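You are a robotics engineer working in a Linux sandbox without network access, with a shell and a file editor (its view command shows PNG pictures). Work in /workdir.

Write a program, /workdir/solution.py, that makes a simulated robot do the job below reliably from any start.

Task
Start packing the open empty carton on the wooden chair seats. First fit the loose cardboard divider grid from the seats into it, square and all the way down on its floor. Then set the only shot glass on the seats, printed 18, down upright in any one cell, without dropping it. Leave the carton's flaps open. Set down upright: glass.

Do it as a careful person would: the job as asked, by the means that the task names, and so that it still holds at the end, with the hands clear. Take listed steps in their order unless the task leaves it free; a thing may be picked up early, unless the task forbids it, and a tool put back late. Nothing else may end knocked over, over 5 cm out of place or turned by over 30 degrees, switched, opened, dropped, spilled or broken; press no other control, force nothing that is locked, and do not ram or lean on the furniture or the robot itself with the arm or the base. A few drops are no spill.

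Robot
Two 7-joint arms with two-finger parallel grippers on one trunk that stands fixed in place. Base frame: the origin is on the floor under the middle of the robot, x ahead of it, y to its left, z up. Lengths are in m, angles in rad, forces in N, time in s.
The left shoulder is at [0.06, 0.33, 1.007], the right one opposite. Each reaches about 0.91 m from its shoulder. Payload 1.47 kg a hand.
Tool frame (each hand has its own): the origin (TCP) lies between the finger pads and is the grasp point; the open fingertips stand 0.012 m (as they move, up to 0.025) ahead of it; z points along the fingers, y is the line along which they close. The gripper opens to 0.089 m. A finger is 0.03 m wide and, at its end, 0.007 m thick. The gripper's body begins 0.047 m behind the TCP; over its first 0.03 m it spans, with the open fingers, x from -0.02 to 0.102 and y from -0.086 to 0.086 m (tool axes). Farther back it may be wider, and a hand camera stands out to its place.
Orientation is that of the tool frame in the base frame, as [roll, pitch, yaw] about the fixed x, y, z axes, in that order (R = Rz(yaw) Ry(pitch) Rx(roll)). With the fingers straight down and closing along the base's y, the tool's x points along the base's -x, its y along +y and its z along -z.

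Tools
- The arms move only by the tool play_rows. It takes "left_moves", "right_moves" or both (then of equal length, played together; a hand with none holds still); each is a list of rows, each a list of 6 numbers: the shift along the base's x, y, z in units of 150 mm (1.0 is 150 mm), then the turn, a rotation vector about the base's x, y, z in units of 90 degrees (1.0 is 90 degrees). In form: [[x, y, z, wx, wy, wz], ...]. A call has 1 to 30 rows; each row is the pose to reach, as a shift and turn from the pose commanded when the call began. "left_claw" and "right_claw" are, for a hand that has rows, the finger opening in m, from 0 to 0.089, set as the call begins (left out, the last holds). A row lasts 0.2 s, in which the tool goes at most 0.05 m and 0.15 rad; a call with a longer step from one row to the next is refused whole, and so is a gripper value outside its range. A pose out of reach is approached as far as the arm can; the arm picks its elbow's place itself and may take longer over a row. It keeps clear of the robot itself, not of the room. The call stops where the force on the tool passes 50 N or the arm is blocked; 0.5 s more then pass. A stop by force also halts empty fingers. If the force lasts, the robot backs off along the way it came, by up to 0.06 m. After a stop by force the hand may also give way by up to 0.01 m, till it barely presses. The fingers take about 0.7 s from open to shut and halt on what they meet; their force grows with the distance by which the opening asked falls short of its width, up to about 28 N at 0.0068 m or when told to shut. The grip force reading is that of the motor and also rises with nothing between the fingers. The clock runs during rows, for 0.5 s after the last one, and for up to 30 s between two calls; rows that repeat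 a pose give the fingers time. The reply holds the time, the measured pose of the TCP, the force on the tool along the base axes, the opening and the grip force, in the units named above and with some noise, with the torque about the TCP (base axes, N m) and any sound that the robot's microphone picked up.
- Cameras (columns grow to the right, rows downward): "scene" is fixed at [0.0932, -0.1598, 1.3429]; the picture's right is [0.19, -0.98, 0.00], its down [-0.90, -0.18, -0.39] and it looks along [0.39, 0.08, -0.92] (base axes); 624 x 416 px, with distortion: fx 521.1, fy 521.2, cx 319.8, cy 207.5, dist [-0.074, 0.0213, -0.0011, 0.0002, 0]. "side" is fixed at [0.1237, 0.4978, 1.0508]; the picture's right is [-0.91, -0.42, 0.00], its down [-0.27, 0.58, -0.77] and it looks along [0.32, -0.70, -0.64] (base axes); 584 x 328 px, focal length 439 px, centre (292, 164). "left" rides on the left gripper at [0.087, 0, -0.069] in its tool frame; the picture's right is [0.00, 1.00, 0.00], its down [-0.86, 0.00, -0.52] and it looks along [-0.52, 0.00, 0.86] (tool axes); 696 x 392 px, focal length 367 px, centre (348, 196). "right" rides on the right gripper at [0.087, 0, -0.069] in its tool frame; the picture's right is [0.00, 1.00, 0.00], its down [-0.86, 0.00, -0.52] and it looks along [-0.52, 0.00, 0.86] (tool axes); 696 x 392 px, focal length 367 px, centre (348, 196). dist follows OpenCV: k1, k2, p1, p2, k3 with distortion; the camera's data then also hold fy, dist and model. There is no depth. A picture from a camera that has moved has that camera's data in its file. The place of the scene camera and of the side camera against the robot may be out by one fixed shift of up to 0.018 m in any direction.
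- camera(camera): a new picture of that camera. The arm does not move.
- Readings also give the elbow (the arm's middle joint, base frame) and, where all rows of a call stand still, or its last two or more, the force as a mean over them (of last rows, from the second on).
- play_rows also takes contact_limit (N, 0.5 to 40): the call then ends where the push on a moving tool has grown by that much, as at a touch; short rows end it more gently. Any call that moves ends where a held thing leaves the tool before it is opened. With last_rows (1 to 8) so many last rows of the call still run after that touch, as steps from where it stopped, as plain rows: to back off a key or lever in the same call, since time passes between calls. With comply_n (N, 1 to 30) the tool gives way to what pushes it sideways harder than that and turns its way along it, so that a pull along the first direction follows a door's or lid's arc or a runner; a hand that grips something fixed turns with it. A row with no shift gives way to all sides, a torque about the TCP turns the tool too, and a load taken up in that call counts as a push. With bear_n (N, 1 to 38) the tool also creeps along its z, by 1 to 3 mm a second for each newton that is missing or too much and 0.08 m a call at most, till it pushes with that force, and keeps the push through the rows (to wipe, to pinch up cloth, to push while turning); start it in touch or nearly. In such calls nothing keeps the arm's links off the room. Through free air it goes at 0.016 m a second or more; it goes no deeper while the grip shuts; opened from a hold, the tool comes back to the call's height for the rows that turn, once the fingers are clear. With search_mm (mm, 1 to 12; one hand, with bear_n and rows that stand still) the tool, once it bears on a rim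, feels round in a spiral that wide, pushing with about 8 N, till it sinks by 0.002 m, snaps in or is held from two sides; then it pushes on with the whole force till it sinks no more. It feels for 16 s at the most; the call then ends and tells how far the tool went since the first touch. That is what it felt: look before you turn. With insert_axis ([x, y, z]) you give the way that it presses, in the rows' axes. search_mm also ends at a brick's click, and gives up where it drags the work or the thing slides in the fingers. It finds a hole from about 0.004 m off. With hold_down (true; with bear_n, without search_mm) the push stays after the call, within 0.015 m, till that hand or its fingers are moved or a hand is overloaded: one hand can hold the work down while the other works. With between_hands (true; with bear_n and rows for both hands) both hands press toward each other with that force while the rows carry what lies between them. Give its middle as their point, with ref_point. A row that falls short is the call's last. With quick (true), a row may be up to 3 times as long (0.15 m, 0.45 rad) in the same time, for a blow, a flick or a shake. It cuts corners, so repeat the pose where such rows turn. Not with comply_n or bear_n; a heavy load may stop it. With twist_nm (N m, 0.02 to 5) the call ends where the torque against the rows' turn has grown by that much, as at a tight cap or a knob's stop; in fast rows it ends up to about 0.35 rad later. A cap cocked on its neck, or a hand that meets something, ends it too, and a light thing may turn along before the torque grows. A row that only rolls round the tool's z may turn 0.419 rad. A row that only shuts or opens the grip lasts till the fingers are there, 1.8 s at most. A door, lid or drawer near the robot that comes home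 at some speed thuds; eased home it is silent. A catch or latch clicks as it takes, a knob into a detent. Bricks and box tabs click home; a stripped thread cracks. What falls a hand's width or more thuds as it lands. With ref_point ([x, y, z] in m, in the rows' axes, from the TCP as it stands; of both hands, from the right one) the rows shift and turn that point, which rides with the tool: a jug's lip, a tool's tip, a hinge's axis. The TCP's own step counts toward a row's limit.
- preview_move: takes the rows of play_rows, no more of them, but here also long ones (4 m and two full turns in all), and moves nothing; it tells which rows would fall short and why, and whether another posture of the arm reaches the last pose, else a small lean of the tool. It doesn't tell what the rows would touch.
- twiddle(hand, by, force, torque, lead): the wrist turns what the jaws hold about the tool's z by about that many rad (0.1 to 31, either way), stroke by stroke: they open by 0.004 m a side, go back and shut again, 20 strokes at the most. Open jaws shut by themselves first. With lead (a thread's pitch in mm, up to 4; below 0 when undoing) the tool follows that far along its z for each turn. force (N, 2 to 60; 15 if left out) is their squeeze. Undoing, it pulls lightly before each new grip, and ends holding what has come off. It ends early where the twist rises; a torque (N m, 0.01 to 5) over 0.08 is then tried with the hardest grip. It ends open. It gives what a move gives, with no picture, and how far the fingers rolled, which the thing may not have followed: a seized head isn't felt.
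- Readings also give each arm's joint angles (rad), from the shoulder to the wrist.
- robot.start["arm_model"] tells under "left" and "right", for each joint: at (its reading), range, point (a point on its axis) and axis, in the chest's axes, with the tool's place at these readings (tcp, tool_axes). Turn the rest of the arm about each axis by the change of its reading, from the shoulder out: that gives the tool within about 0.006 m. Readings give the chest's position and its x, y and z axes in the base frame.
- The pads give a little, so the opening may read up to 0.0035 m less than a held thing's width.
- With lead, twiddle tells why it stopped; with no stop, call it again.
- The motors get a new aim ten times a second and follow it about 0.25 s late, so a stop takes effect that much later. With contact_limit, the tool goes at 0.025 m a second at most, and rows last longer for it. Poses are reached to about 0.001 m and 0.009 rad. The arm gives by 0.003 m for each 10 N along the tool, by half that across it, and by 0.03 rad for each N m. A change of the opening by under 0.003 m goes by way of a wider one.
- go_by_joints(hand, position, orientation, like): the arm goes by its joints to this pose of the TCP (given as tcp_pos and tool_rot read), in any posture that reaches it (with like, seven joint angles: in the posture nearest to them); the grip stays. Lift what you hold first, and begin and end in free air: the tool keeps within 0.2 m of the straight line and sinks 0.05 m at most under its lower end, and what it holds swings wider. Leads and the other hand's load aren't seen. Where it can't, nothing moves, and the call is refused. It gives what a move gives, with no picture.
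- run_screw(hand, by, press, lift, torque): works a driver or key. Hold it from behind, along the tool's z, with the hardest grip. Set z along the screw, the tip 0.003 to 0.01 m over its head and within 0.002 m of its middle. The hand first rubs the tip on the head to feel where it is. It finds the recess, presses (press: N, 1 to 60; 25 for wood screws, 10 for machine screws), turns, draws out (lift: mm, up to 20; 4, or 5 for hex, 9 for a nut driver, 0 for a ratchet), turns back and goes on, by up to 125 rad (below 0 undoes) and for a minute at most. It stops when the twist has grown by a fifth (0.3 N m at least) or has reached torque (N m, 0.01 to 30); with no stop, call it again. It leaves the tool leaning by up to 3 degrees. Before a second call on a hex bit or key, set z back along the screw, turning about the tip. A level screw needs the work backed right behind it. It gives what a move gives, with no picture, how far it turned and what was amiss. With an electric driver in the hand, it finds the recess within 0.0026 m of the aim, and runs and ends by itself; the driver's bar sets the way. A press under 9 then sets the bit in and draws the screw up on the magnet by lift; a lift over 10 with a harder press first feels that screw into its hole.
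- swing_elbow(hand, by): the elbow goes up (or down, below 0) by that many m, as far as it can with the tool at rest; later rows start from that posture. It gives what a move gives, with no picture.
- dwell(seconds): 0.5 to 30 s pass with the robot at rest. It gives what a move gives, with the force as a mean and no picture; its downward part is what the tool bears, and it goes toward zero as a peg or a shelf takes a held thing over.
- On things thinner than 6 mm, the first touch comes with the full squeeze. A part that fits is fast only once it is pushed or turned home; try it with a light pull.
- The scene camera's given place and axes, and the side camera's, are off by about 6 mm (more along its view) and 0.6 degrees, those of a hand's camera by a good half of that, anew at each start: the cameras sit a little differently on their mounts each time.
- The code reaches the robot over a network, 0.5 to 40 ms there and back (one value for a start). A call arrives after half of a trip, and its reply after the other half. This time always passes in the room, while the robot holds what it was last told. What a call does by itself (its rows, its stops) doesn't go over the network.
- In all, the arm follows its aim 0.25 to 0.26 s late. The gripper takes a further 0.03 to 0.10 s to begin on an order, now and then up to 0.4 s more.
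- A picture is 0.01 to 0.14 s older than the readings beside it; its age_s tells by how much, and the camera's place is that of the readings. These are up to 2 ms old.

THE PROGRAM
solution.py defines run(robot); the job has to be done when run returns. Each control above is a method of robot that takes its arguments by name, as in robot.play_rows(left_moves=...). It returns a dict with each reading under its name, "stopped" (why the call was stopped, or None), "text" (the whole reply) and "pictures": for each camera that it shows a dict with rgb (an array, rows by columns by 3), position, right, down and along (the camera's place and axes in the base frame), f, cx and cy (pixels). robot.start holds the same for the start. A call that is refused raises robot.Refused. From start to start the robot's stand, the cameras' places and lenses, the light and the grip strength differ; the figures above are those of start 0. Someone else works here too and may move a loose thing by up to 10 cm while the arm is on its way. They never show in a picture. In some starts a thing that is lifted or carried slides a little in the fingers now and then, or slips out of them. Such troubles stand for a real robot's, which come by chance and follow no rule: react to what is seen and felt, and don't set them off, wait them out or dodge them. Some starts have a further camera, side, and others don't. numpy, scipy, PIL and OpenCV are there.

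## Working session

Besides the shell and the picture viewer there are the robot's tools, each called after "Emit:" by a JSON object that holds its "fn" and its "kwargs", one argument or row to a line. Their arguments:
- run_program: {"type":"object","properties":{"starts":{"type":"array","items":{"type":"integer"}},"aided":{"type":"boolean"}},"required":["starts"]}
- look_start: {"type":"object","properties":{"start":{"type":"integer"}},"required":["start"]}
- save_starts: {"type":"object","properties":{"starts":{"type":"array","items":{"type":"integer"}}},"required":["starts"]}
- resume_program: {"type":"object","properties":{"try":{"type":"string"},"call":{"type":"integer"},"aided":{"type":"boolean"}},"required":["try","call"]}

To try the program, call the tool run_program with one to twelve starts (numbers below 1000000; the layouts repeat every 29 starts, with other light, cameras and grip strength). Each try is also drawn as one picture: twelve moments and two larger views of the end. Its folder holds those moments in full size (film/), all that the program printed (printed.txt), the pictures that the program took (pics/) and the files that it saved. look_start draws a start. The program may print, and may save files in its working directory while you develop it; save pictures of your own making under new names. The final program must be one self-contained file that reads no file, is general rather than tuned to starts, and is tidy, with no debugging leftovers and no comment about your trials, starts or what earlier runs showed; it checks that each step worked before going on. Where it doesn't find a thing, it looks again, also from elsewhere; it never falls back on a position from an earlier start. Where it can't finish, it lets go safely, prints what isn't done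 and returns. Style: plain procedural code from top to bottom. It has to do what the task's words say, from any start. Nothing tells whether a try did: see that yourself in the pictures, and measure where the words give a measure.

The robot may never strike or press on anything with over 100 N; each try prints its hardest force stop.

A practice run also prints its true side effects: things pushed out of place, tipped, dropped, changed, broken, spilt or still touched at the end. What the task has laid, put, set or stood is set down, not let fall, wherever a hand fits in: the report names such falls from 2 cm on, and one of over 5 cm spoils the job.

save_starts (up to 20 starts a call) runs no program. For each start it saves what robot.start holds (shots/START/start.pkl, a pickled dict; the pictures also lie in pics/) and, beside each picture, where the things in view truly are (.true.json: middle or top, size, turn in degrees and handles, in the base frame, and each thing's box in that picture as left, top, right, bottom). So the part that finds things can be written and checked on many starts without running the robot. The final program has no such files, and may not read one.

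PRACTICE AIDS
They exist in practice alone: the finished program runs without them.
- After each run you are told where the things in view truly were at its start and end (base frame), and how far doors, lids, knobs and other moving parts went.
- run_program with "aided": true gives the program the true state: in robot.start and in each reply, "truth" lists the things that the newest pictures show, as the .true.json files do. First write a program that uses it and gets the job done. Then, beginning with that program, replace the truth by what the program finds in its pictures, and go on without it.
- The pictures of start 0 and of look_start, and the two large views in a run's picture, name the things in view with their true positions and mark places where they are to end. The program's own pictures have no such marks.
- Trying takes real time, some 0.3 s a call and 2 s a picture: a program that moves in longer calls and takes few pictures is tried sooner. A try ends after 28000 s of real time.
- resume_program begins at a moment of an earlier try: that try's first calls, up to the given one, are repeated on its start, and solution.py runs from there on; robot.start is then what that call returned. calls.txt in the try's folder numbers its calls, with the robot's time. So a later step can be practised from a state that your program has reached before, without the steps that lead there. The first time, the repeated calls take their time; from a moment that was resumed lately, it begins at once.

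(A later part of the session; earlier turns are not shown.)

```bash
cd /workdir; cat > summ.py <<'E'
import json,glob,pickle,sys
import numpy as np
for s in range(40):
    th={}
    for f in glob.glob(f'shots/{s}/pics/*.true.json'):
        for t in json.load(open(f))['things']: th[t['name']]=t
    st=pickle.load(open(f'shots/{s}/start.pkl','rb'))
    print('==',s,list(st['pictures']),'L',st['left_tcp_pos'],'R',st['right_tcp_pos'], st['chest position'], np.round(st['pictures']['scene']['position'],3))
    for n in ['carton','carton A','divider','glass','ring light','left wooden chair','right wooden chair']:
        t=th.get(n)
        if t: print('   ',n,t.get('centre',t.get('top')),t['size'],t['yaw'],t.get('foot_top_z'))
    print('    flaps',[(n[9:-5],t['now']) for n,t in th.items() if 'flap' in n])
    print('    other',[n for n in th if not any(k in n for k in ['carton a','carton A','chair','ring light','divider','glass']) and n!='carton'])
E
python3 summ.py
```

```text
== 0 ['scene', 'right', 'left', 'side'] L [0.4944, 0.0685, 0.7289] R [0.441, -0.2855, 0.6722] [0.0, -0.0, 1.0071] [ 0.093 -0.16   1.343]
    carton [0.45, 0.07, 0.416] [0.224, 0.169, 0.069] 180.0 [0.382, 0.451]
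    carton A [0.45, 0.07, 0.385] [0.218, 0.163] 180.0 None
    divider [0.45, -0.19, 0.41] [0.216, 0.161, 0.056] 180.0 [0.382, 0.438]
    glass [0.37, -0.37, 0.413] [0.051, 0.051, 0.062] 180.0 [0.382, 0.444]
    ring light [0.578, -0.358, 0.556] [0.17, 0.281, 0.348] 180.0 [0.382, 0.73]
    left wooden chair [0.578, 0.134, 0.495] [0.541, 0.414, 0.99] 178.0 [0.0, 0.99]
    right wooden chair [0.56, -0.289, 0.495] [0.541, 0.419, 0.99] 178.0 [0.0, 0.99]
    flaps [('far dust', 112.0), ('narrow', 160.0), ('wide', 160.4), ('near dust', 112.0)]
    other ['smallest bag pack', 'small flat carton', 'short bag pack']
== 1 ['scene', 'right', 'left', 'side'] L [0.5346, 0.0015, 0.712] R [0.4586, -0.3574, 0.6405] [0.0003, 0.0002, 1.0071] [ 0.266 -0.03   1.356]
    carton [0.5, 0.02, 0.416] [0.224, 0.169, 0.069] 180.0 [0.382, 0.451]
    carton A [0.5, 0.02, 0.385] [0.218, 0.163] 180.0 None
    divider [0.5, -0.24, 0.41] [0.216, 0.161, 0.056] 180.0 [0.382, 0.438]
    glass [0.42, -0.42, 0.413] [0.051, 0.051, 0.062] 180.0 [0.382, 0.444]
    ring light [0.628, -0.409, 0.556] [0.17, 0.281, 0.348] 180.0 [0.382, 0.73]
    left wooden chair [0.628, 0.084, 0.495] [0.541, 0.414, 0.99] 178.0 [0.0, 0.99]
    right wooden chair [0.61, -0.339, 0.495] [0.541, 0.419, 0.99] 178.0 [0.0, 0.99]
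    flaps [('far dust', 112.0), ('wide', 160.4), ('narrow', 160.0), ('near dust', 112.0)]
    other ['small flat carton']
== 2 ['scene', 'right', 'left', 'side'] L [0.5954, 0.1381, 0.6303] R [0.4267, -0.2998, 0.7103] [-0.0002, -0.0001, 1.0071] [ 0.131 -0.183  1.338]
    carton [0.5, 0.07, 0.416] [0.224, 0.169, 0.069] 180.0 [0.382, 0.451]
    carton A [0.5, 0.07, 0.385] [0.218, 0.163] 180.0 None
    divider [0.5, -0.19, 0.41] [0.216, 0.161, 0.056] 180.0 [0.382, 0.438]
    glass [0.42, -0.37, 0.413] [0.051, 0.051, 0.062] 180.0 [0.382, 0.444]
    ring light [0.628, -0.359, 0.556] [0.17, 0.281, 0.348] 180.0 [0.382, 0.73]
    left wooden chair [0.628, 0.134, 0.495] [0.541, 0.414, 0.99] 178.0 [0.0, 0.99]
    right wooden chair [0.61, -0.289, 0.495] [0.541, 0.419, 0.99] 178.0 [0.0, 0.99]
    flaps [('far dust', 112.0), ('narrow', 160.0), ('wide', 160.4), ('near dust', 112.0)]
    other ['smallest bag pack', 'short bag pack', 'medium bag pack', 'long bag pack']
== 3 ['scene', 'right', 'left', 'side'] L [0.5166, 0.0322, 0.7302] R [0.3771, -0.2688, 0.7058] [0.0, 0.0001, 1.007] [0.265 0.004 1.37 ]
    carton [0.45, 0.07, 0.416] [0.224, 0.169, 0.069] -180.0 [0.382, 0.451]
    carton A [0.45, 0.07, 0.385] [0.218, 0.163] -180.0 None
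    divider [0.45, -0.19, 0.41] [0.216, 0.161, 0.056] -180.0 [0.382, 0.438]
    glass [0.37, -0.37, 0.413] [0.051, 0.051, 0.062] -180.0 [0.382, 0.444]
    ring light [0.578, -0.358, 0.556] [0.17, 0.281, 0.348] 180.0 [0.382, 0.73]
    left wooden chair [0.578, 0.134, 0.495] [0.541, 0.414, 0.99] 178.0 [0.0, 0.99]
    right wooden chair [0.56, -0.289, 0.495] [0.541, 0.419, 0.99] 178.0 [0.0, 0.99]
    flaps [('far dust', 112.0), ('wide', 160.4), ('narrow', 160.0), ('near dust', 112.0)]
    other ['smallest bag pack', 'short bag pack', 'small flat carton']
== 4 ['scene', 'right', 'left', 'side'] L [0.6034, 0.0907, 0.6665] R [0.4244, -0.4181, 0.7278] [-0.0001, -0.0001, 1.0073] [ 0.203 -0.098  1.71 ]
    carton [0.5, 0.02, 0.416] [0.224, 0.169, 0.069] -180.0 [0.382, 0.451]
    carton A [0.5, 0.02, 0.385] [0.218, 0.163] -180.0 None
    divider [0.5, -0.24, 0.41] [0.216, 0.161, 0.056] -180.0 [0.382, 0.438]
    glass [0.42, -0.42, 0.413] [0.051, 0.051, 0.062] -180.0 [0.382, 0.444]
    left wooden chair [0.628, 0.084, 0.495] [0.541, 0.414, 0.99] 178.0 [0.0, 0.99]
    flaps [('far dust', 112.0), ('narrow', 160.0), ('wide', 160.4), ('near dust', 112.0)]
    other ['smallest bag pack', 'short bag pack', 'medium bag pack', 'long bag pack', 'small flat carton', 'thick white card pack']
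== 5 ['scene', 'right', 'left', 'side'] L [0.6542, 0.1161, 0.7314] R [0.4579, -0.379, 0.7103] [0.0, 0.0001, 1.0067] [ 0.121 -0.118  1.316]
    carton A [0.5, 0.07, 0.385] [0.218, 0.163] -180.0 None
    divider [0.5, -0.19, 0.41] [0.216, 0.161, 0.056] -180.0 [0.382, 0.438]
    glass [0.42, -0.37, 0.413] [0.051, 0.051, 0.062] -180.0 [0.382, 0.444]
    ring light [0.628, -0.358, 0.556] [0.17, 0.281, 0.348] 180.0 [0.382, 0.73]
    left wooden chair [0.628, 0.134, 0.495] [0.541, 0.414, 0.99] 178.0 [0.0, 0.99]
    flaps [('far dust', 112.0)]
    other ['small flat carton']
== 6 ['scene', 'right', 'left', 'side'] L [0.4606, 0.0474, 0.6554] R [0.3719, -0.2751, 0.6803] [0.0001, 0.0001, 1.007] [ 0.618 -0.241  1.695]
    carton [0.45, 0.07, 0.416] [0.224, 0.169, 0.069] 180.0 [0.382, 0.451]
    carton A [0.45, 0.07, 0.385] [0.218, 0.163] 180.0 None
    divider [0.45, -0.19, 0.41] [0.216, 0.161, 0.056] 180.0 [0.382, 0.438]
    glass [0.37, -0.37, 0.413] [0.051, 0.051, 0.062] 180.0 [0.382, 0.444]
    ring light [0.578, -0.358, 0.556] [0.17, 0.281, 0.348] 180.0 [0.382, 0.73]
    left wooden chair [0.578, 0.134, 0.495] [0.541, 0.414, 0.99] 178.0 [0.0, 0.99]
    right wooden chair [0.56, -0.289, 0.495] [0.541, 0.419, 0.99] 178.0 [0.0, 0.99]
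    flaps [('wide', 160.4), ('far dust', 112.0), ('near dust', 112.0), ('narrow', 160.0)]
    other ['smallest bag pack', 'short bag pack', 'medium bag pack']
== 7 ['scene', 'right', 'left', 'side'] L [0.5827, 0.0865, 0.6591] R [0.3575, -0.2936, 0.6323] [0.0002, -0.0001, 1.0069] [0.614 0.01  1.329]
    carton [0.5, 0.02, 0.416] [0.224, 0.169, 0.069] -180.0 [0.382, 0.451]
    carton A [0.5, 0.02, 0.385] [0.218, 0.163] -180.0 None
    divider [0.5, -0.24, 0.41] [0.216, 0.161, 0.056] -180.0 [0.382, 0.438]
    glass [0.42, -0.42, 0.413] [0.051, 0.051, 0.062] -180.0 [0.382, 0.444]
    ring light [0.628, -0.408, 0.556] [0.17, 0.281, 0.348] 180.0 [0.382, 0.73]
    left wooden chair [0.628, 0.084, 0.495] [0.541, 0.414, 0.99] 178.0 [0.0, 0.99]
    flaps [('far dust', 112.0), ('narrow', 160.0), ('wide', 160.4), ('near dust', 112.0)]
    other ['smallest bag pack', 'short bag pack', 'medium bag pack', 'long bag pack']
== 8 ['scene', 'right', 'left', 'side'] L [0.5812, 0.0943, 0.706] R [0.3921, -0.246, 0.7305] [-0.0001, 0.0001, 1.0069] [ 0.146 -0.124  1.346]
    carton [0.5, 0.07, 0.416] [0.224, 0.169, 0.069] 180.0 [0.382, 0.451]
    carton A [0.5, 0.07, 0.385] [0.218, 0.163] 180.0 None
    divider [0.5, -0.19, 0.41] [0.216, 0.161, 0.056] 180.0 [0.382, 0.438]
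    glass [0.42, -0.37, 0.413] [0.051, 0.051, 0.062] 180.0 [0.382, 0.444]
    ring light [0.628, -0.359, 0.556] [0.17, 0.281, 0.348] 180.0 [0.382, 0.73]
    left wooden chair [0.628, 0.134, 0.495] [0.541, 0.414, 0.99] 178.0 [0.0, 0.99]
    right wooden chair [0.61, -0.289, 0.495] [0.541, 0.419, 0.99] 178.0 [0.0, 0.99]
    flaps [('far dust', 112.0), ('narrow', 160.0), ('wide', 160.4), ('near dust', 112.0)]
    other ['smallest bag pack', 'short bag pack', 'medium bag pack', 'long bag pack']
== 9 ['scene', 'right', 'left', 'side'] L [0.5329, 0.0591, 0.6589] R [0.3698, -0.2786, 0.6672] [0.0002, 0.0001, 1.0069] [ 0.216 -0.205  1.369]
    carton [0.45, 0.07, 0.416] [0.224, 0.169, 0.069] 180.0 [0.382, 0.451]
    carton A [0.45, 0.07, 0.385] [0.218, 0.163] 180.0 None
    divider [0.45, -0.19, 0.41] [0.216, 0.161, 0.056] 180.0 [0.382, 0.438]
    glass [0.37, -0.37, 0.413] [0.051, 0.051, 0.062] 180.0 [0.382, 0.444]
    ring light [0.578, -0.358, 0.556] [0.17, 0.281, 0.348] 180.0 [0.382, 0.73]
    left wooden chair [0.578, 0.134, 0.495] [0.541, 0.414, 0.99] 178.0 [0.0, 0.99]
    right wooden chair [0.56, -0.289, 0.495] [0.541, 0.419, 0.99] 178.0 [0.0, 0.99]
    flaps [('far dust', 112.0), ('wide', 160.4), ('narrow', 160.0), ('near dust', 112.0)]
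    other ['smallest bag pack', 'short bag pack', 'medium bag pack']
== 10 ['scene', 'right', 'left', 'side'] L [0.585, 0.092, 0.6426] R [0.4416, -0.3467, 0.7358] [0.0001, 0.0, 1.0069] [ 0.28  -0.077  1.365]
    carton [0.5, 0.02, 0.416] [0.224, 0.169, 0.069] 180.0 [0.382, 0.451]
    carton A [0.5, 0.02, 0.385] [0.218, 0.163] 180.0 None
    divider [0.5, -0.24, 0.41] [0.216, 0.161, 0.056] 180.0 [0.382, 0.438]
    glass [0.42, -0.42, 0.413] [0.051, 0.051, 0.062] 180.0 [0.382, 0.444]
    ring light [0.628, -0.409, 0.556] [0.17, 0.281, 0.348] 180.0 [0.382, 0.73]
    left wooden chair [0.628, 0.084, 0.495] [0.541, 0.414, 0.99] 178.0 [0.0, 0.99]
    right wooden chair [0.61, -0.339, 0.495] [0.541, 0.419, 0.99] 178.0 [0.0, 0.99]
    flaps [('far dust', 112.0), ('narrow', 160.0), ('near dust', 112.0), ('wide', 160.4)]
    other ['smallest bag pack', 'short bag pack', 'medium bag pack', 'long bag pack']
== 11 ['scene', 'right', 'left', 'side'] L [0.6374, 0.173, 0.7373] R [0.3903, -0.2486, 0.6671] [0.0, 0.0001, 1.0068] [ 0.183 -0.109  1.364]
    carton A [0.5, 0.07, 0.385] [0.218, 0.163] -180.0 None
    divider [0.5, -0.19, 0.41] [0.216, 0.161, 0.056] -180.0 [0.382, 0.438]
    glass [0.42, -0.37, 0.413] [0.051, 0.051, 0.062] -180.0 [0.382, 0.444]
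    ring light [0.628, -0.358, 0.556] [0.17, 0.281, 0.348] 180.0 [0.382, 0.73]
    left wooden chair [0.628, 0.134, 0.495] [0.541, 0.414, 0.99] 178.0 [0.0, 0.99]
    right wooden chair [0.61, -0.289, 0.495] [0.541, 0.419, 0.99] 178.0 [0.0, 0.99]
    flaps [('far dust', 112.0), ('wide', 160.4), ('narrow', 160.0), ('near dust', 112.0)]
    other ['smallest bag pack', 'short bag pack', 'medium bag pack', 'long bag pack']
== 12 ['scene', 'right', 'left', 'side'] L [0.4979, 0.0931, 0.6298] R [0.3715, -0.276, 0.6337] [-0.0002, 0.0, 1.0072] [ 0.183 -0.147  1.367]
    carton [0.45, 0.07, 0.416] [0.224, 0.169, 0.069] 180.0 [0.382, 0.451]
    carton A [0.45, 0.07, 0.385] [0.218, 0.163] 180.0 None
    divider [0.45, -0.19, 0.41] [0.216, 0.161, 0.056] 180.0 [0.382, 0.438]
    glass [0.37, -0.37, 0.413] [0.051, 0.051, 0.062] 180.0 [0.382, 0.444]
    ring light [0.578, -0.358, 0.556] [0.17, 0.281, 0.348] 180.0 [0.382, 0.73]
    left wooden chair [0.578, 0.134, 0.495] [0.541, 0.414, 0.99] 178.0 [0.0, 0.99]
    right wooden chair [0.56, -0.289, 0.495] [0.541, 0.419, 0.99] 178.0 [0.0, 0.99]
    flaps [('far dust', 112.0), ('narrow', 160.0), ('wide', 160.4), ('near dust', 112.0)]
    other ['smallest bag pack', 'short bag pack', 'medium bag pack']
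== 13 ['scene', 'right', 'left', 'side'] L [0.4929, -0.0119, 0.6884] R [0.4613, -0.459, 0.629] [0.0, 0.0002, 1.007] [ 0.296 -0.178  1.377]
    carton A [0.5, 0.02, 0.385] [0.218, 0.163] -180.0 None
    divider [0.5, -0.24, 0.41] [0.216, 0.161, 0.056] -180.0 [0.382, 0.438]
    glass [0.42, -0.42, 0.413] [0.051, 0.051, 0.062] -180.0 [0.382, 0.444]
    ring light [0.628, -0.408, 0.556] [0.17, 0.281, 0.348] 180.0 [0.382, 0.73]
    flaps [('wide', 160.4), ('near dust', 112.0), ('far dust', 112.0), ('narrow', 160.0)]
    other ['small flat carton']
== 14 ['scene', 'right', 'left', 'side'] L [0.5283, 0.1383, 0.6543] R [0.3866, -0.2543, 0.7063] [0.0001, -0.0003, 1.0071] [ 0.583 -0.116  1.362]
    carton [0.5, 0.07, 0.416] [0.224, 0.169, 0.069] 180.0 [0.382, 0.451]
    carton A [0.5, 0.07, 0.385] [0.218, 0.163] 180.0 None
    divider [0.5, -0.19, 0.41] [0.216, 0.161, 0.056] 180.0 [0.382, 0.438]
    glass [0.42, -0.37, 0.413] [0.051, 0.051, 0.062] 180.0 [0.382, 0.444]
    ring light [0.628, -0.359, 0.556] [0.17, 0.281, 0.348] 180.0 [0.382, 0.73]
    left wooden chair [0.628, 0.134, 0.495] [0.541, 0.414, 0.99] 178.0 [0.0, 0.99]
    right wooden chair [0.61, -0.289, 0.495] [0.541, 0.419, 0.99] 178.0 [0.0, 0.99]
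    flaps [('narrow', 160.0), ('far dust', 112.0), ('near dust', 112.0), ('wide', 160.4)]
    other ['smallest bag pack', 'short bag pack', 'medium bag pack', 'long bag pack']
== 15 ['scene', 'right', 'left', 'side'] L [0.5928, 0.0707, 0.7191] R [0.3948, -0.2895, 0.6866] [-0.0, -0.0, 1.0071] [ 0.314 -0.07   1.371]
    carton [0.45, 0.07, 0.416] [0.224, 0.169, 0.069] -180.0 [0.382, 0.451]
    carton A [0.45, 0.07, 0.385] [0.218, 0.163] -180.0 None
    divider [0.45, -0.19, 0.41] [0.216, 0.161, 0.056] -180.0 [0.382, 0.438]
    glass [0.37, -0.37, 0.413] [0.051, 0.051, 0.062] -180.0 [0.382, 0.444]
    ring light [0.578, -0.358, 0.556] [0.17, 0.281, 0.348] 180.0 [0.382, 0.73]
    left wooden chair [0.578, 0.134, 0.495] [0.541, 0.414, 0.99] 178.0 [0.0, 0.99]
    right wooden chair [0.56, -0.289, 0.495] [0.541, 0.419, 0.99] 178.0 [0.0, 0.99]
    flaps [('far dust', 112.0), ('narrow', 160.0), ('wide', 160.4), ('near dust', 112.0)]
    other ['smallest bag pack', 'short bag pack', 'medium bag pack']
== 16 ['scene', 'right', 'left', 'side'] L [0.4628, 0.0091, 0.6365] R [0.3835, -0.374, 0.6694] [-0.0, 0.0, 1.0069] [ 0.691 -0.113  1.322]
    carton [0.5, 0.02, 0.416] [0.224, 0.169, 0.069] 180.0 [0.382, 0.451]
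    carton A [0.5, 0.02, 0.385] [0.218, 0.163] 180.0 None
    divider [0.5, -0.24, 0.41] [0.216, 0.161, 0.056] 180.0 [0.382, 0.438]
    glass [0.42, -0.42, 0.413] [0.051, 0.051, 0.062] 180.0 [0.382, 0.444]
    ring light [0.628, -0.409, 0.556] [0.17, 0.281, 0.348] 180.0 [0.382, 0.73]
    left wooden chair [0.628, 0.084, 0.495] [0.541, 0.414, 0.99] 178.0 [0.0, 0.99]
    right wooden chair [0.61, -0.339, 0.495] [0.541, 0.419, 0.99] 178.0 [0.0, 0.99]
    flaps [('near dust', 112.0), ('wide', 160.4), ('narrow', 160.0), ('far dust', 112.0)]
    other ['short bag pack', 'second cabinet door', 'small flat carton']
== 17 ['scene', 'right', 'left', 'side'] L [0.5183, 0.1044, 0.7137] R [0.4273, -0.3744, 0.6555] [-0.0002, 0.0001, 1.0069] [ 0.084 -0.119  1.323]
    carton [0.5, 0.07, 0.416] [0.224, 0.169, 0.069] 180.0 [0.382, 0.451]
    carton A [0.5, 0.07, 0.385] [0.218, 0.163] 180.0 None
    divider [0.5, -0.19, 0.41] [0.216, 0.161, 0.056] 180.0 [0.382, 0.438]
    glass [0.42, -0.37, 0.413] [0.051, 0.051, 0.062] 180.0 [0.382, 0.444]
    ring light [0.628, -0.359, 0.556] [0.17, 0.281, 0.348] 180.0 [0.382, 0.73]
    left wooden chair [0.628, 0.134, 0.495] [0.541, 0.414, 0.99] 178.0 [0.0, 0.99]
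    flaps [('narrow', 160.0), ('far dust', 112.0), ('near dust', 112.0), ('wide', 160.4)]
    other ['small flat carton']
== 18 ['scene', 'right', 'left', 'side'] L [0.5635, 0.0645, 0.7134] R [0.3843, -0.2578, 0.7133] [0.0, -0.0, 1.007] [ 0.288 -0.084  1.379]
    carton [0.45, 0.07, 0.416] [0.224, 0.169, 0.069] -180.0 [0.382, 0.451]
    carton A [0.45, 0.07, 0.385] [0.218, 0.163] -180.0 None
    divider [0.45, -0.19, 0.41] [0.216, 0.161, 0.056] -180.0 [0.382, 0.438]
    glass [0.37, -0.37, 0.413] [0.051, 0.051, 0.062] -180.0 [0.382, 0.444]
    ring light [0.578, -0.358, 0.556] [0.17, 0.281, 0.348] 180.0 [0.382, 0.73]
    left wooden chair [0.578, 0.134, 0.495] [0.541, 0.414, 0.99] 178.0 [0.0, 0.99]
    right wooden chair [0.56, -0.289, 0.495] [0.541, 0.419, 0.99] 178.0 [0.0, 0.99]
    flaps [('far dust', 112.0), ('wide', 160.4), ('narrow', 160.0), ('near dust', 112.0)]
    other ['smallest bag pack', 'short bag pack', 'medium bag pack']
== 19 ['scene', 'right', 'left', 'side'] L [0.5647, 0.0473, 0.6743] R [0.4145, -0.3484, 0.6923] [0.0001, 0.0, 1.007] [ 0.491 -0.162  1.373]
< truncated lines 182-196 >
...34, 0.495] [0.541, 0.414, 0.99] 178.0 [0.0, 0.99]
    flaps [('far dust', 112.0), ('narrow', 160.0), ('wide', 160.4), ('near dust', 112.0)]
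    other ['smallest bag pack', 'short bag pack', 'medium bag pack', 'long bag pack']
== 21 ['scene', 'right', 'left', 'side'] L [0.4606, 0.0468, 0.7097] R [0.4088, -0.3298, 0.6386] [0.0, 0.0001, 1.007] [ 0.15  -0.06   1.344]
    carton [0.5, 0.07, 0.416] [0.224, 0.169, 0.069] -180.0 [0.382, 0.451]
    carton A [0.5, 0.07, 0.385] [0.218, 0.163] -180.0 None
    divider [0.5, -0.19, 0.41] [0.216, 0.161, 0.056] -180.0 [0.382, 0.438]
    glass [0.42, -0.37, 0.413] [0.051, 0.051, 0.062] -180.0 [0.382, 0.444]
    ring light [0.628, -0.358, 0.556] [0.17, 0.281, 0.348] 180.0 [0.382, 0.73]
    left wooden chair [0.628, 0.134, 0.495] [0.541, 0.414, 0.99] 178.0 [0.0, 0.99]
    right wooden chair [0.61, -0.289, 0.495] [0.541, 0.419, 0.99] 178.0 [0.0, 0.99]
    flaps [('near dust', 112.0), ('wide', 160.4), ('narrow', 160.0), ('far dust', 112.0)]
    other ['small flat carton']
== 22 ['scene', 'right', 'left', 'side'] L [0.598, 0.1204, 0.7018] R [0.3714, -0.2761, 0.6657] [0.0001, 0.0001, 1.007] [ 0.693 -0.105  1.327]
    carton [0.5, 0.07, 0.416] [0.224, 0.169, 0.069] 180.0 [0.382, 0.451]
    carton A [0.5, 0.07, 0.385] [0.218, 0.163] 180.0 None
    divider [0.5, -0.19, 0.41] [0.216, 0.161, 0.056] 180.0 [0.382, 0.438]
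    glass [0.42, -0.37, 0.413] [0.051, 0.051, 0.062] 180.0 [0.382, 0.444]
    ring light [0.628, -0.359, 0.556] [0.17, 0.281, 0.348] 180.0 [0.382, 0.73]
    left wooden chair [0.628, 0.134, 0.495] [0.541, 0.414, 0.99] 178.0 [0.0, 0.99]
    flaps [('far dust', 112.0), ('narrow', 160.0), ('wide', 160.4), ('near dust', 112.0)]
    other ['smallest bag pack', 'short bag pack', 'medium bag pack', 'long bag pack']
== 23 ['scene', 'right', 'left', 'side'] L [0.5051, 0.0949, 0.6983] R [0.466, -0.288, 0.6532] [0.0, 0.0, 1.0072] [ 0.157 -0.22   1.343]
    carton [0.5, 0.07, 0.416] [0.224, 0.169, 0.069] 180.0 [0.382, 0.451]
    carton A [0.5, 0.07, 0.385] [0.218, 0.163] 180.0 None
    divider [0.5, -0.19, 0.41] [0.216, 0.161, 0.056] 180.0 [0.382, 0.438]
    glass [0.42, -0.37, 0.413] [0.051, 0.051, 0.062] 180.0 [0.382, 0.444]
    ring light [0.628, -0.359, 0.556] [0.17, 0.281, 0.348] 180.0 [0.382, 0.73]
    left wooden chair [0.628, 0.134, 0.495] [0.541, 0.414, 0.99] 178.0 [0.0, 0.99]
    right wooden chair [0.61, -0.289, 0.495] [0.541, 0.419, 0.99] 178.0 [0.0, 0.99]
    flaps [('narrow', 160.0), ('far dust', 112.0), ('near dust', 112.0), ('wide', 160.4)]
    other ['smallest bag pack', 'short bag pack', 'medium bag pack']
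== 24 ['scene', 'right', 'left', 'side'] L [0.5265, 0.0585, 0.6811] R [0.4285, -0.2849, 0.6506] [-0.0, -0.0, 1.0072] [ 0.17  -0.201  1.349]
    carton [0.5, 0.07, 0.416] [0.224, 0.169, 0.069] -180.0 [0.382, 0.451]
    carton A [0.5, 0.07, 0.385] [0.218, 0.163] -180.0 None
    divider [0.5, -0.19, 0.41] [0.216, 0.161, 0.056] -180.0 [0.382, 0.438]
    glass [0.42, -0.37, 0.413] [0.051, 0.051, 0.062] -180.0 [0.382, 0.444]
    ring light [0.628, -0.358, 0.556] [0.17, 0.281, 0.348] 180.0 [0.382, 0.73]
    left wooden chair [0.628, 0.134, 0.495] [0.541, 0.414, 0.99] 178.0 [0.0, 0.99]
    right wooden chair [0.61, -0.289, 0.495] [0.541, 0.419, 0.99] 178.0 [0.0, 0.99]
    flaps [('far dust', 112.0), ('wide', 160.4), ('narrow', 160.0), ('near dust', 112.0)]
    other ['smallest bag pack', 'short bag pack', 'medium bag pack']
== 25 ['scene', 'right', 'left', 'side'] L [0.4794, 0.1237, 0.6559] R [0.4415, -0.3789, 0.6744] [0.0002, 0.0001, 1.0071] [ 0.172 -0.078  1.352]
    carton [0.5, 0.07, 0.416] [0.224, 0.169, 0.069] 180.0 [0.382, 0.451]
    carton A [0.5, 0.07, 0.385] [0.218, 0.163] 180.0 None
    divider [0.5, -0.19, 0.41] [0.216, 0.161, 0.056] 180.0 [0.382, 0.438]
    glass [0.42, -0.37, 0.413] [0.051, 0.051, 0.062] 180.0 [0.382, 0.444]
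    ring light [0.628, -0.359, 0.556] [0.17, 0.281, 0.348] 180.0 [0.382, 0.73]
    left wooden chair [0.628, 0.134, 0.495] [0.541, 0.414, 0.99] 178.0 [0.0, 0.99]
    flaps [('narrow', 160.0), ('near dust', 112.0), ('far dust', 112.0), ('wide', 160.4)]
    other ['small flat carton']
== 26 ['scene', 'right', 'left', 'side'] L [0.6512, 0.1029, 0.7204] R [0.3969, -0.238, 0.6503] [0.0, 0.0001, 1.0069] [ 0.567 -0.226  1.352]
    carton [0.5, 0.07, 0.416] [0.224, 0.169, 0.069] -180.0 [0.382, 0.451]
    carton A [0.5, 0.07, 0.385] [0.218, 0.163] -180.0 None
    divider [0.5, -0.19, 0.41] [0.216, 0.161, 0.056] -180.0 [0.382, 0.438]
    glass [0.42, -0.37, 0.413] [0.051, 0.051, 0.062] -180.0 [0.382, 0.444]
    ring light [0.628, -0.358, 0.556] [0.17, 0.281, 0.348] 180.0 [0.382, 0.73]
    left wooden chair [0.628, 0.134, 0.495] [0.541, 0.414, 0.99] 178.0 [0.0, 0.99]
    right wooden chair [0.61, -0.289, 0.495] [0.541, 0.419, 0.99] 178.0 [0.0, 0.99]
    flaps [('far dust', 112.0), ('wide', 160.4), ('narrow', 160.0), ('near dust', 112.0)]
    other ['smallest bag pack', 'short bag pack', 'medium bag pack']
== 27 ['scene', 'right', 'left', 'side'] L [0.603, 0.1274, 0.6499] R [0.3461, -0.3074, 0.6464] [-0.0001, 0.0, 1.0069] [ 0.363 -0.045  1.38 ]
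    carton [0.5, 0.07, 0.416] [0.224, 0.169, 0.069] -180.0 [0.382, 0.451]
    carton A [0.5, 0.07, 0.385] [0.218, 0.163] -180.0 None
    divider [0.5, -0.19, 0.41] [0.216, 0.161, 0.056] -180.0 [0.382, 0.438]
    glass [0.42, -0.37, 0.413] [0.051, 0.051, 0.062] -180.0 [0.382, 0.444]
    ring light [0.628, -0.358, 0.556] [0.17, 0.281, 0.348] 180.0 [0.382, 0.73]
    left wooden chair [0.628, 0.134, 0.495] [0.541, 0.414, 0.99] 178.0 [0.0, 0.99]
    flaps [('far dust', 112.0), ('narrow', 160.0), ('wide', 160.4), ('near dust', 112.0)]
    other ['smallest bag pack', 'short bag pack', 'medium bag pack', 'long bag pack']
== 28 ['scene', 'right', 'left', 'side'] L [0.6365, 0.0926, 0.7371] R [0.3859, -0.2562, 0.6767] [-0.0, -0.0, 1.0068] [ 0.478 -0.137  1.374]
    carton [0.5, 0.07, 0.416] [0.224, 0.169, 0.069] 180.0 [0.382, 0.451]
    carton A [0.5, 0.07, 0.385] [0.218, 0.163] 180.0 None
    divider [0.5, -0.19, 0.41] [0.216, 0.161, 0.056] 180.0 [0.382, 0.438]
    glass [0.42, -0.37, 0.413] [0.051, 0.051, 0.062] 180.0 [0.382, 0.444]
    ring light [0.628, -0.359, 0.556] [0.17, 0.281, 0.348] 180.0 [0.382, 0.73]
    left wooden chair [0.628, 0.134, 0.495] [0.541, 0.414, 0.99] 178.0 [0.0, 0.99]
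    right wooden chair [0.61, -0.289, 0.495] [0.541, 0.419, 0.99] 178.0 [0.0, 0.99]
    flaps [('far dust', 112.0), ('wide', 160.4), ('narrow', 160.0), ('near dust', 112.0)]
    other ['smallest bag pack', 'short bag pack', 'medium bag pack']
== 29 ['scene', 'right', 'left', 'side'] L [0.5309, 0.08, 0.6849] R [0.3893, -0.2508, 0.7155] [0.0, -0.0, 1.0071] [0.083 0.026 1.326]
    carton [0.45, 0.07, 0.416] [0.224, 0.169, 0.069] 180.0 [0.382, 0.451]
    carton A [0.45, 0.07, 0.385] [0.218, 0.163] 180.0 None
    divider [0.45, -0.19, 0.41] [0.216, 0.161, 0.056] 180.0 [0.382, 0.438]
    glass [0.37, -0.37, 0.413] [0.051, 0.051, 0.062] 180.0 [0.382, 0.444]
    ring light [0.578, -0.358, 0.556] [0.17, 0.281, 0.348] 180.0 [0.382, 0.73]
    left wooden chair [0.578, 0.134, 0.495] [0.541, 0.414, 0.99] 178.0 [0.0, 0.99]
    right wooden chair [0.56, -0.289, 0.495] [0.541, 0.419, 0.99] 178.0 [0.0, 0.99]
    flaps [('far dust', 112.0), ('narrow', 160.0), ('wide', 160.4), ('near dust', 112.0)]
    other ['smallest bag pack', 'short bag pack', 'medium bag pack', 'long bag pack']
== 30 ['scene', 'right', 'left', 'side'] L [0.6482, 0.1006, 0.7372] R [0.3699, -0.2778, 0.6769] [-0.0001, -0.0001, 1.0071] [ 0.544 -0.432  1.33 ]
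    carton [0.5, 0.02, 0.416] [0.224, 0.169, 0.069] 180.0 [0.382, 0.451]
    carton A [0.5, 0.02, 0.385] [0.218, 0.163] 180.0 None
    divider [0.5, -0.24, 0.41] [0.216, 0.161, 0.056] 180.0 [0.382, 0.438]
    glass [0.42, -0.42, 0.413] [0.051, 0.051, 0.062] 180.0 [0.382, 0.444]
    ring light [0.628, -0.409, 0.556] [0.17, 0.281, 0.348] 180.0 [0.382, 0.73]
    left wooden chair [0.628, 0.084, 0.495] [0.541, 0.414, 0.99] 178.0 [0.0, 0.99]
    flaps [('far dust', 112.0), ('wide', 160.4), ('narrow', 160.0), ('near dust', 112.0)]
    other ['smallest bag pack', 'short bag pack', 'medium bag pack', 'long bag pack']
== 31 ['scene', 'right', 'left', 'side'] L [0.523, 0.0419, 0.6751] R [0.4276, -0.2913, 0.7335] [-0.0001, 0.0, 1.007] [ 0.237 -0.123  1.369]
    carton [0.5, 0.07, 0.416] [0.224, 0.169, 0.069] 180.0 [0.382, 0.451]
    carton A [0.5, 0.07, 0.385] [0.218, 0.163] 180.0 None
    divider [0.5, -0.19, 0.41] [0.216, 0.161, 0.056] 180.0 [0.382, 0.438]
    glass [0.42, -0.37, 0.413] [0.051, 0.051, 0.062] 180.0 [0.382, 0.444]
    ring light [0.628, -0.359, 0.556] [0.17, 0.281, 0.348] 180.0 [0.382, 0.73]
    left wooden chair [0.628, 0.134, 0.495] [0.541, 0.414, 0.99] 178.0 [0.0, 0.99]
    right wooden chair [0.61, -0.289, 0.495] [0.541, 0.419, 0.99] 178.0 [0.0, 0.99]
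    flaps [('far dust', 112.0), ('wide', 160.4), ('near dust', 112.0), ('narrow', 160.0)]
    other ['smallest bag pack', 'short bag pack', 'medium bag pack']
== 32 ['scene', 'right', 'left', 'side'] L [0.6104, 0.0731, 0.6557] R [0.4017, -0.3682, 0.7138] [0.0, -0.0001, 1.0071] [ 0.134 -0.098  1.334]
    carton [0.45, 0.07, 0.416] [0.224, 0.169, 0.069] 180.0 [0.382, 0.451]
    carton A [0.45, 0.07, 0.385] [0.218, 0.163] 180.0 None
    divider [0.45, -0.19, 0.41] [0.216, 0.161, 0.056] 180.0 [0.382, 0.438]
    glass [0.37, -0.37, 0.413] [0.051, 0.051, 0.062] 180.0 [0.382, 0.444]
    ring light [0.578, -0.358, 0.556] [0.17, 0.281, 0.348] 180.0 [0.382, 0.73]
    left wooden chair [0.578, 0.134, 0.495] [0.541, 0.414, 0.99] 178.0 [0.0, 0.99]
    flaps [('far dust', 112.0), ('narrow', 160.0), ('wide', 160.4)]
    other ['smallest bag pack', 'small flat carton', 'short bag pack']
== 33 ['scene', 'right', 'left', 'side'] L [0.4626, -0.0099, 0.7144] R [0.459, -0.4112, 0.6293] [0.0001, 0.0, 1.007] [0.563 0.059 1.329]
    carton [0.5, 0.02, 0.416] [0.224, 0.169, 0.069] 180.0 [0.382, 0.451]
    carton A [0.5, 0.02, 0.385] [0.218, 0.163] 180.0 None
    divider [0.5, -0.24, 0.41] [0.216, 0.161, 0.056] 180.0 [0.382, 0.438]
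    glass [0.42, -0.42, 0.413] [0.051, 0.051, 0.062] 180.0 [0.382, 0.444]
    ring light [0.628, -0.409, 0.556] [0.17, 0.281, 0.348] 180.0 [0.382, 0.73]
    right wooden chair [0.61, -0.339, 0.495] [0.541, 0.419, 0.99] 178.0 [0.0, 0.99]
    flaps [('near dust', 112.0), ('wide', 160.4), ('narrow', 160.0), ('far dust', 112.0)]
    other ['small flat carton']
== 34 ['scene', 'right', 'left', 'side'] L [0.4547, 0.0861, 0.7236] R [0.3747, -0.2716, 0.6945] [0.0, 0.0002, 1.007] [ 0.485 -0.335  1.351]
    carton [0.5, 0.07, 0.416] [0.224, 0.169, 0.069] -180.0 [0.382, 0.451]
    carton A [0.5, 0.07, 0.385] [0.218, 0.163] -180.0 None
    divider [0.5, -0.19, 0.41] [0.216, 0.161, 0.056] -180.0 [0.382, 0.438]
    glass [0.42, -0.37, 0.413] [0.051, 0.051, 0.062] -180.0 [0.382, 0.444]
    ring light [0.628, -0.358, 0.556] [0.17, 0.281, 0.348] 180.0 [0.382, 0.73]
    left wooden chair [0.628, 0.134, 0.495] [0.541, 0.414, 0.99] 178.0 [0.0, 0.99]
    right wooden chair [0.61, -0.289, 0.495] [0.541, 0.419, 0.99] 178.0 [0.0, 0.99]
    flaps [('near dust', 112.0), ('narrow', 160.0), ('wide', 160.4), ('far dust', 112.0)]
    other ['smallest bag pack', 'short bag pack', 'second cabinet door']
== 35 ['scene', 'right', 'left', 'side'] L [0.5842, 0.1015, 0.7045] R [0.3644, -0.3317, 0.7193] [-0.0002, 0.0001, 1.0071] [ 0.517 -0.084  1.36 ]
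    carton [0.45, 0.07, 0.416] [0.224, 0.169, 0.069] -180.0 [0.382, 0.451]
    carton A [0.45, 0.07, 0.385] [0.218, 0.163] -180.0 None
    divider [0.45, -0.19, 0.41] [0.216, 0.161, 0.056] -180.0 [0.382, 0.438]
    glass [0.37, -0.37, 0.413] [0.051, 0.051, 0.062] -180.0 [0.382, 0.444]
    ring light [0.578, -0.358, 0.556] [0.17, 0.281, 0.348] 180.0 [0.382, 0.73]
    left wooden chair [0.578, 0.134, 0.495] [0.541, 0.414, 0.99] 178.0 [0.0, 0.99]
    flaps [('far dust', 112.0), ('narrow', 160.0), ('wide', 160.4), ('near dust', 112.0)]
    other ['smallest bag pack', 'short bag pack', 'medium bag pack', 'long bag pack']
== 36 ['scene', 'right', 'left', 'side'] L [0.5565, 0.0856, 0.7331] R [0.4314, -0.359, 0.6429] [-0.0, 0.0, 1.007] [ 0.334 -0.327  1.716]
    carton [0.5, 0.02, 0.416] [0.224, 0.169, 0.069] -180.0 [0.382, 0.451]
    carton A [0.5, 0.02, 0.385] [0.218, 0.163] -180.0 None
    divider [0.5, -0.24, 0.41] [0.216, 0.161, 0.056] -180.0 [0.382, 0.438]
    glass [0.42, -0.42, 0.413] [0.051, 0.051, 0.062] -180.0 [0.382, 0.444]
    ring light [0.628, -0.408, 0.556] [0.17, 0.281, 0.348] 180.0 [0.382, 0.73]
    left wooden chair [0.628, 0.084, 0.495] [0.541, 0.414, 0.99] 178.0 [0.0, 0.99]
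    right wooden chair [0.61, -0.339, 0.495] [0.541, 0.419, 0.99] 178.0 [0.0, 0.99]
    flaps [('narrow', 160.0), ('far dust', 112.0), ('wide', 160.4), ('near dust', 112.0)]
    other ['smallest bag pack', 'short bag pack', 'medium bag pack']
== 37 ['scene', 'right', 'left', 'side'] L [0.4908, 0.1067, 0.699] R [0.3574, -0.294, 0.6326] [-0.0, 0.0001, 1.007] [ 0.57  -0.089  1.364]
    carton [0.5, 0.07, 0.416] [0.224, 0.169, 0.069] -180.0 [0.382, 0.451]
    carton A [0.5, 0.07, 0.385] [0.218, 0.163] -180.0 None
    divider [0.5, -0.19, 0.41] [0.216, 0.161, 0.056] -180.0 [0.382, 0.438]
    glass [0.42, -0.37, 0.413] [0.051, 0.051, 0.062] -180.0 [0.382, 0.444]
    ring light [0.628, -0.358, 0.556] [0.17, 0.281, 0.348] 180.0 [0.382, 0.73]
    left wooden chair [0.628, 0.134, 0.495] [0.541, 0.414, 0.99] 178.0 [0.0, 0.99]
    right wooden chair [0.61, -0.289, 0.495] [0.541, 0.419, 0.99] 178.0 [0.0, 0.99]
    flaps [('narrow', 160.0), ('near dust', 112.0), ('far dust', 112.0), ('wide', 160.4)]
    other ['smallest bag pack', 'short bag pack', 'medium bag pack']
== 38 ['scene', 'right', 'left', 'side'] L [0.5711, 0.0732, 0.7138] R [0.3662, -0.3295, 0.6506] [0.0, -0.0001, 1.0071] [0.426 0.009 1.366]
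    carton [0.45, 0.07, 0.416] [0.224, 0.169, 0.069] 180.0 [0.382, 0.451]
    carton A [0.45, 0.07, 0.385] [0.218, 0.163] 180.0 None
    divider [0.45, -0.19, 0.41] [0.216, 0.161, 0.056] 180.0 [0.382, 0.438]
    glass [0.37, -0.37, 0.413] [0.051, 0.051, 0.062] 180.0 [0.382, 0.444]
    ring light [0.578, -0.358, 0.556] [0.17, 0.281, 0.348] 180.0 [0.382, 0.73]
    left wooden chair [0.578, 0.134, 0.495] [0.541, 0.414, 0.99] 178.0 [0.0, 0.99]
    right wooden chair [0.56, -0.289, 0.495] [0.541, 0.419, 0.99] 178.0 [0.0, 0.99]
    flaps [('far dust', 112.0), ('narrow', 160.0), ('wide', 160.4), ('near dust', 112.0)]
    other ['smallest bag pack', 'short bag pack', 'medium bag pack']
== 39 ['scene', 'right', 'left', 'side'] L [0.4626, 0.0148, 0.7307] R [0.4299, -0.4074, 0.7334] [-0.0, -0.0, 1.0069] [ 0.599 -0.187  1.353]
    carton A [0.5, 0.02, 0.385] [0.218, 0.163] -180.0 None
    divider [0.5, -0.24, 0.41] [0.216, 0.161, 0.056] -180.0 [0.382, 0.438]
    glass [0.42, -0.42, 0.413] [0.051, 0.051, 0.062] -180.0 [0.382, 0.444]
    flaps [('near dust', 112.0), ('wide', 160.4), ('narrow', 160.0), ('far dust', 112.0)]
    other ['thick white card pack', 'small flat carton']
```

```bash
cd /workdir; mkdir -p v; cat > mont.py <<'E'
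import sys,cv2,numpy as np
def mont(files,out,cols=3,w=624,labels=None):
    ims=[]
    for i,f in enumerate(files):
        im=cv2.imread(f) if isinstance(f,str) else f
        h=int(im.shape[0]*w/im.shape[1]); im=cv2.resize(im,(w,h),interpolation=cv2.INTER_AREA if w<im.shape[1] else cv2.INTER_CUBIC)
        lab=labels[i] if labels else (f[-32:] if isinstance(f,str) else str(i))
        cv2.putText(im,lab,(4,14),0,0.45,(0,255,255),1)
        ims.append(im)
    H=max(i.shape[0] for i in ims)
    ims=[np.pad(i,((0,H-i.shape[0]),(0,0),(0,0))) for i in ims]
    while len(ims)%cols: ims.append(np.zeros_like(ims[0]))
    cv2.imwrite(out,np.vstack([np.hstack(ims[i:i+cols]) for i in range(0,len(ims),cols)]))
if __name__=='__main__':
    mont(sys.argv[4:],sys.argv[1],int(sys.argv[2]),int(sys.argv[3]))
E
python3 mont.py v/a.png 3 624 shots/{0,1,2,3,4,5,6,7,13}/pics/000_scene.png
python3 mont.py v/b.png 2 900 shots/{0,3,8,15}/pics/000_right.png
```

```text
(no output)
```

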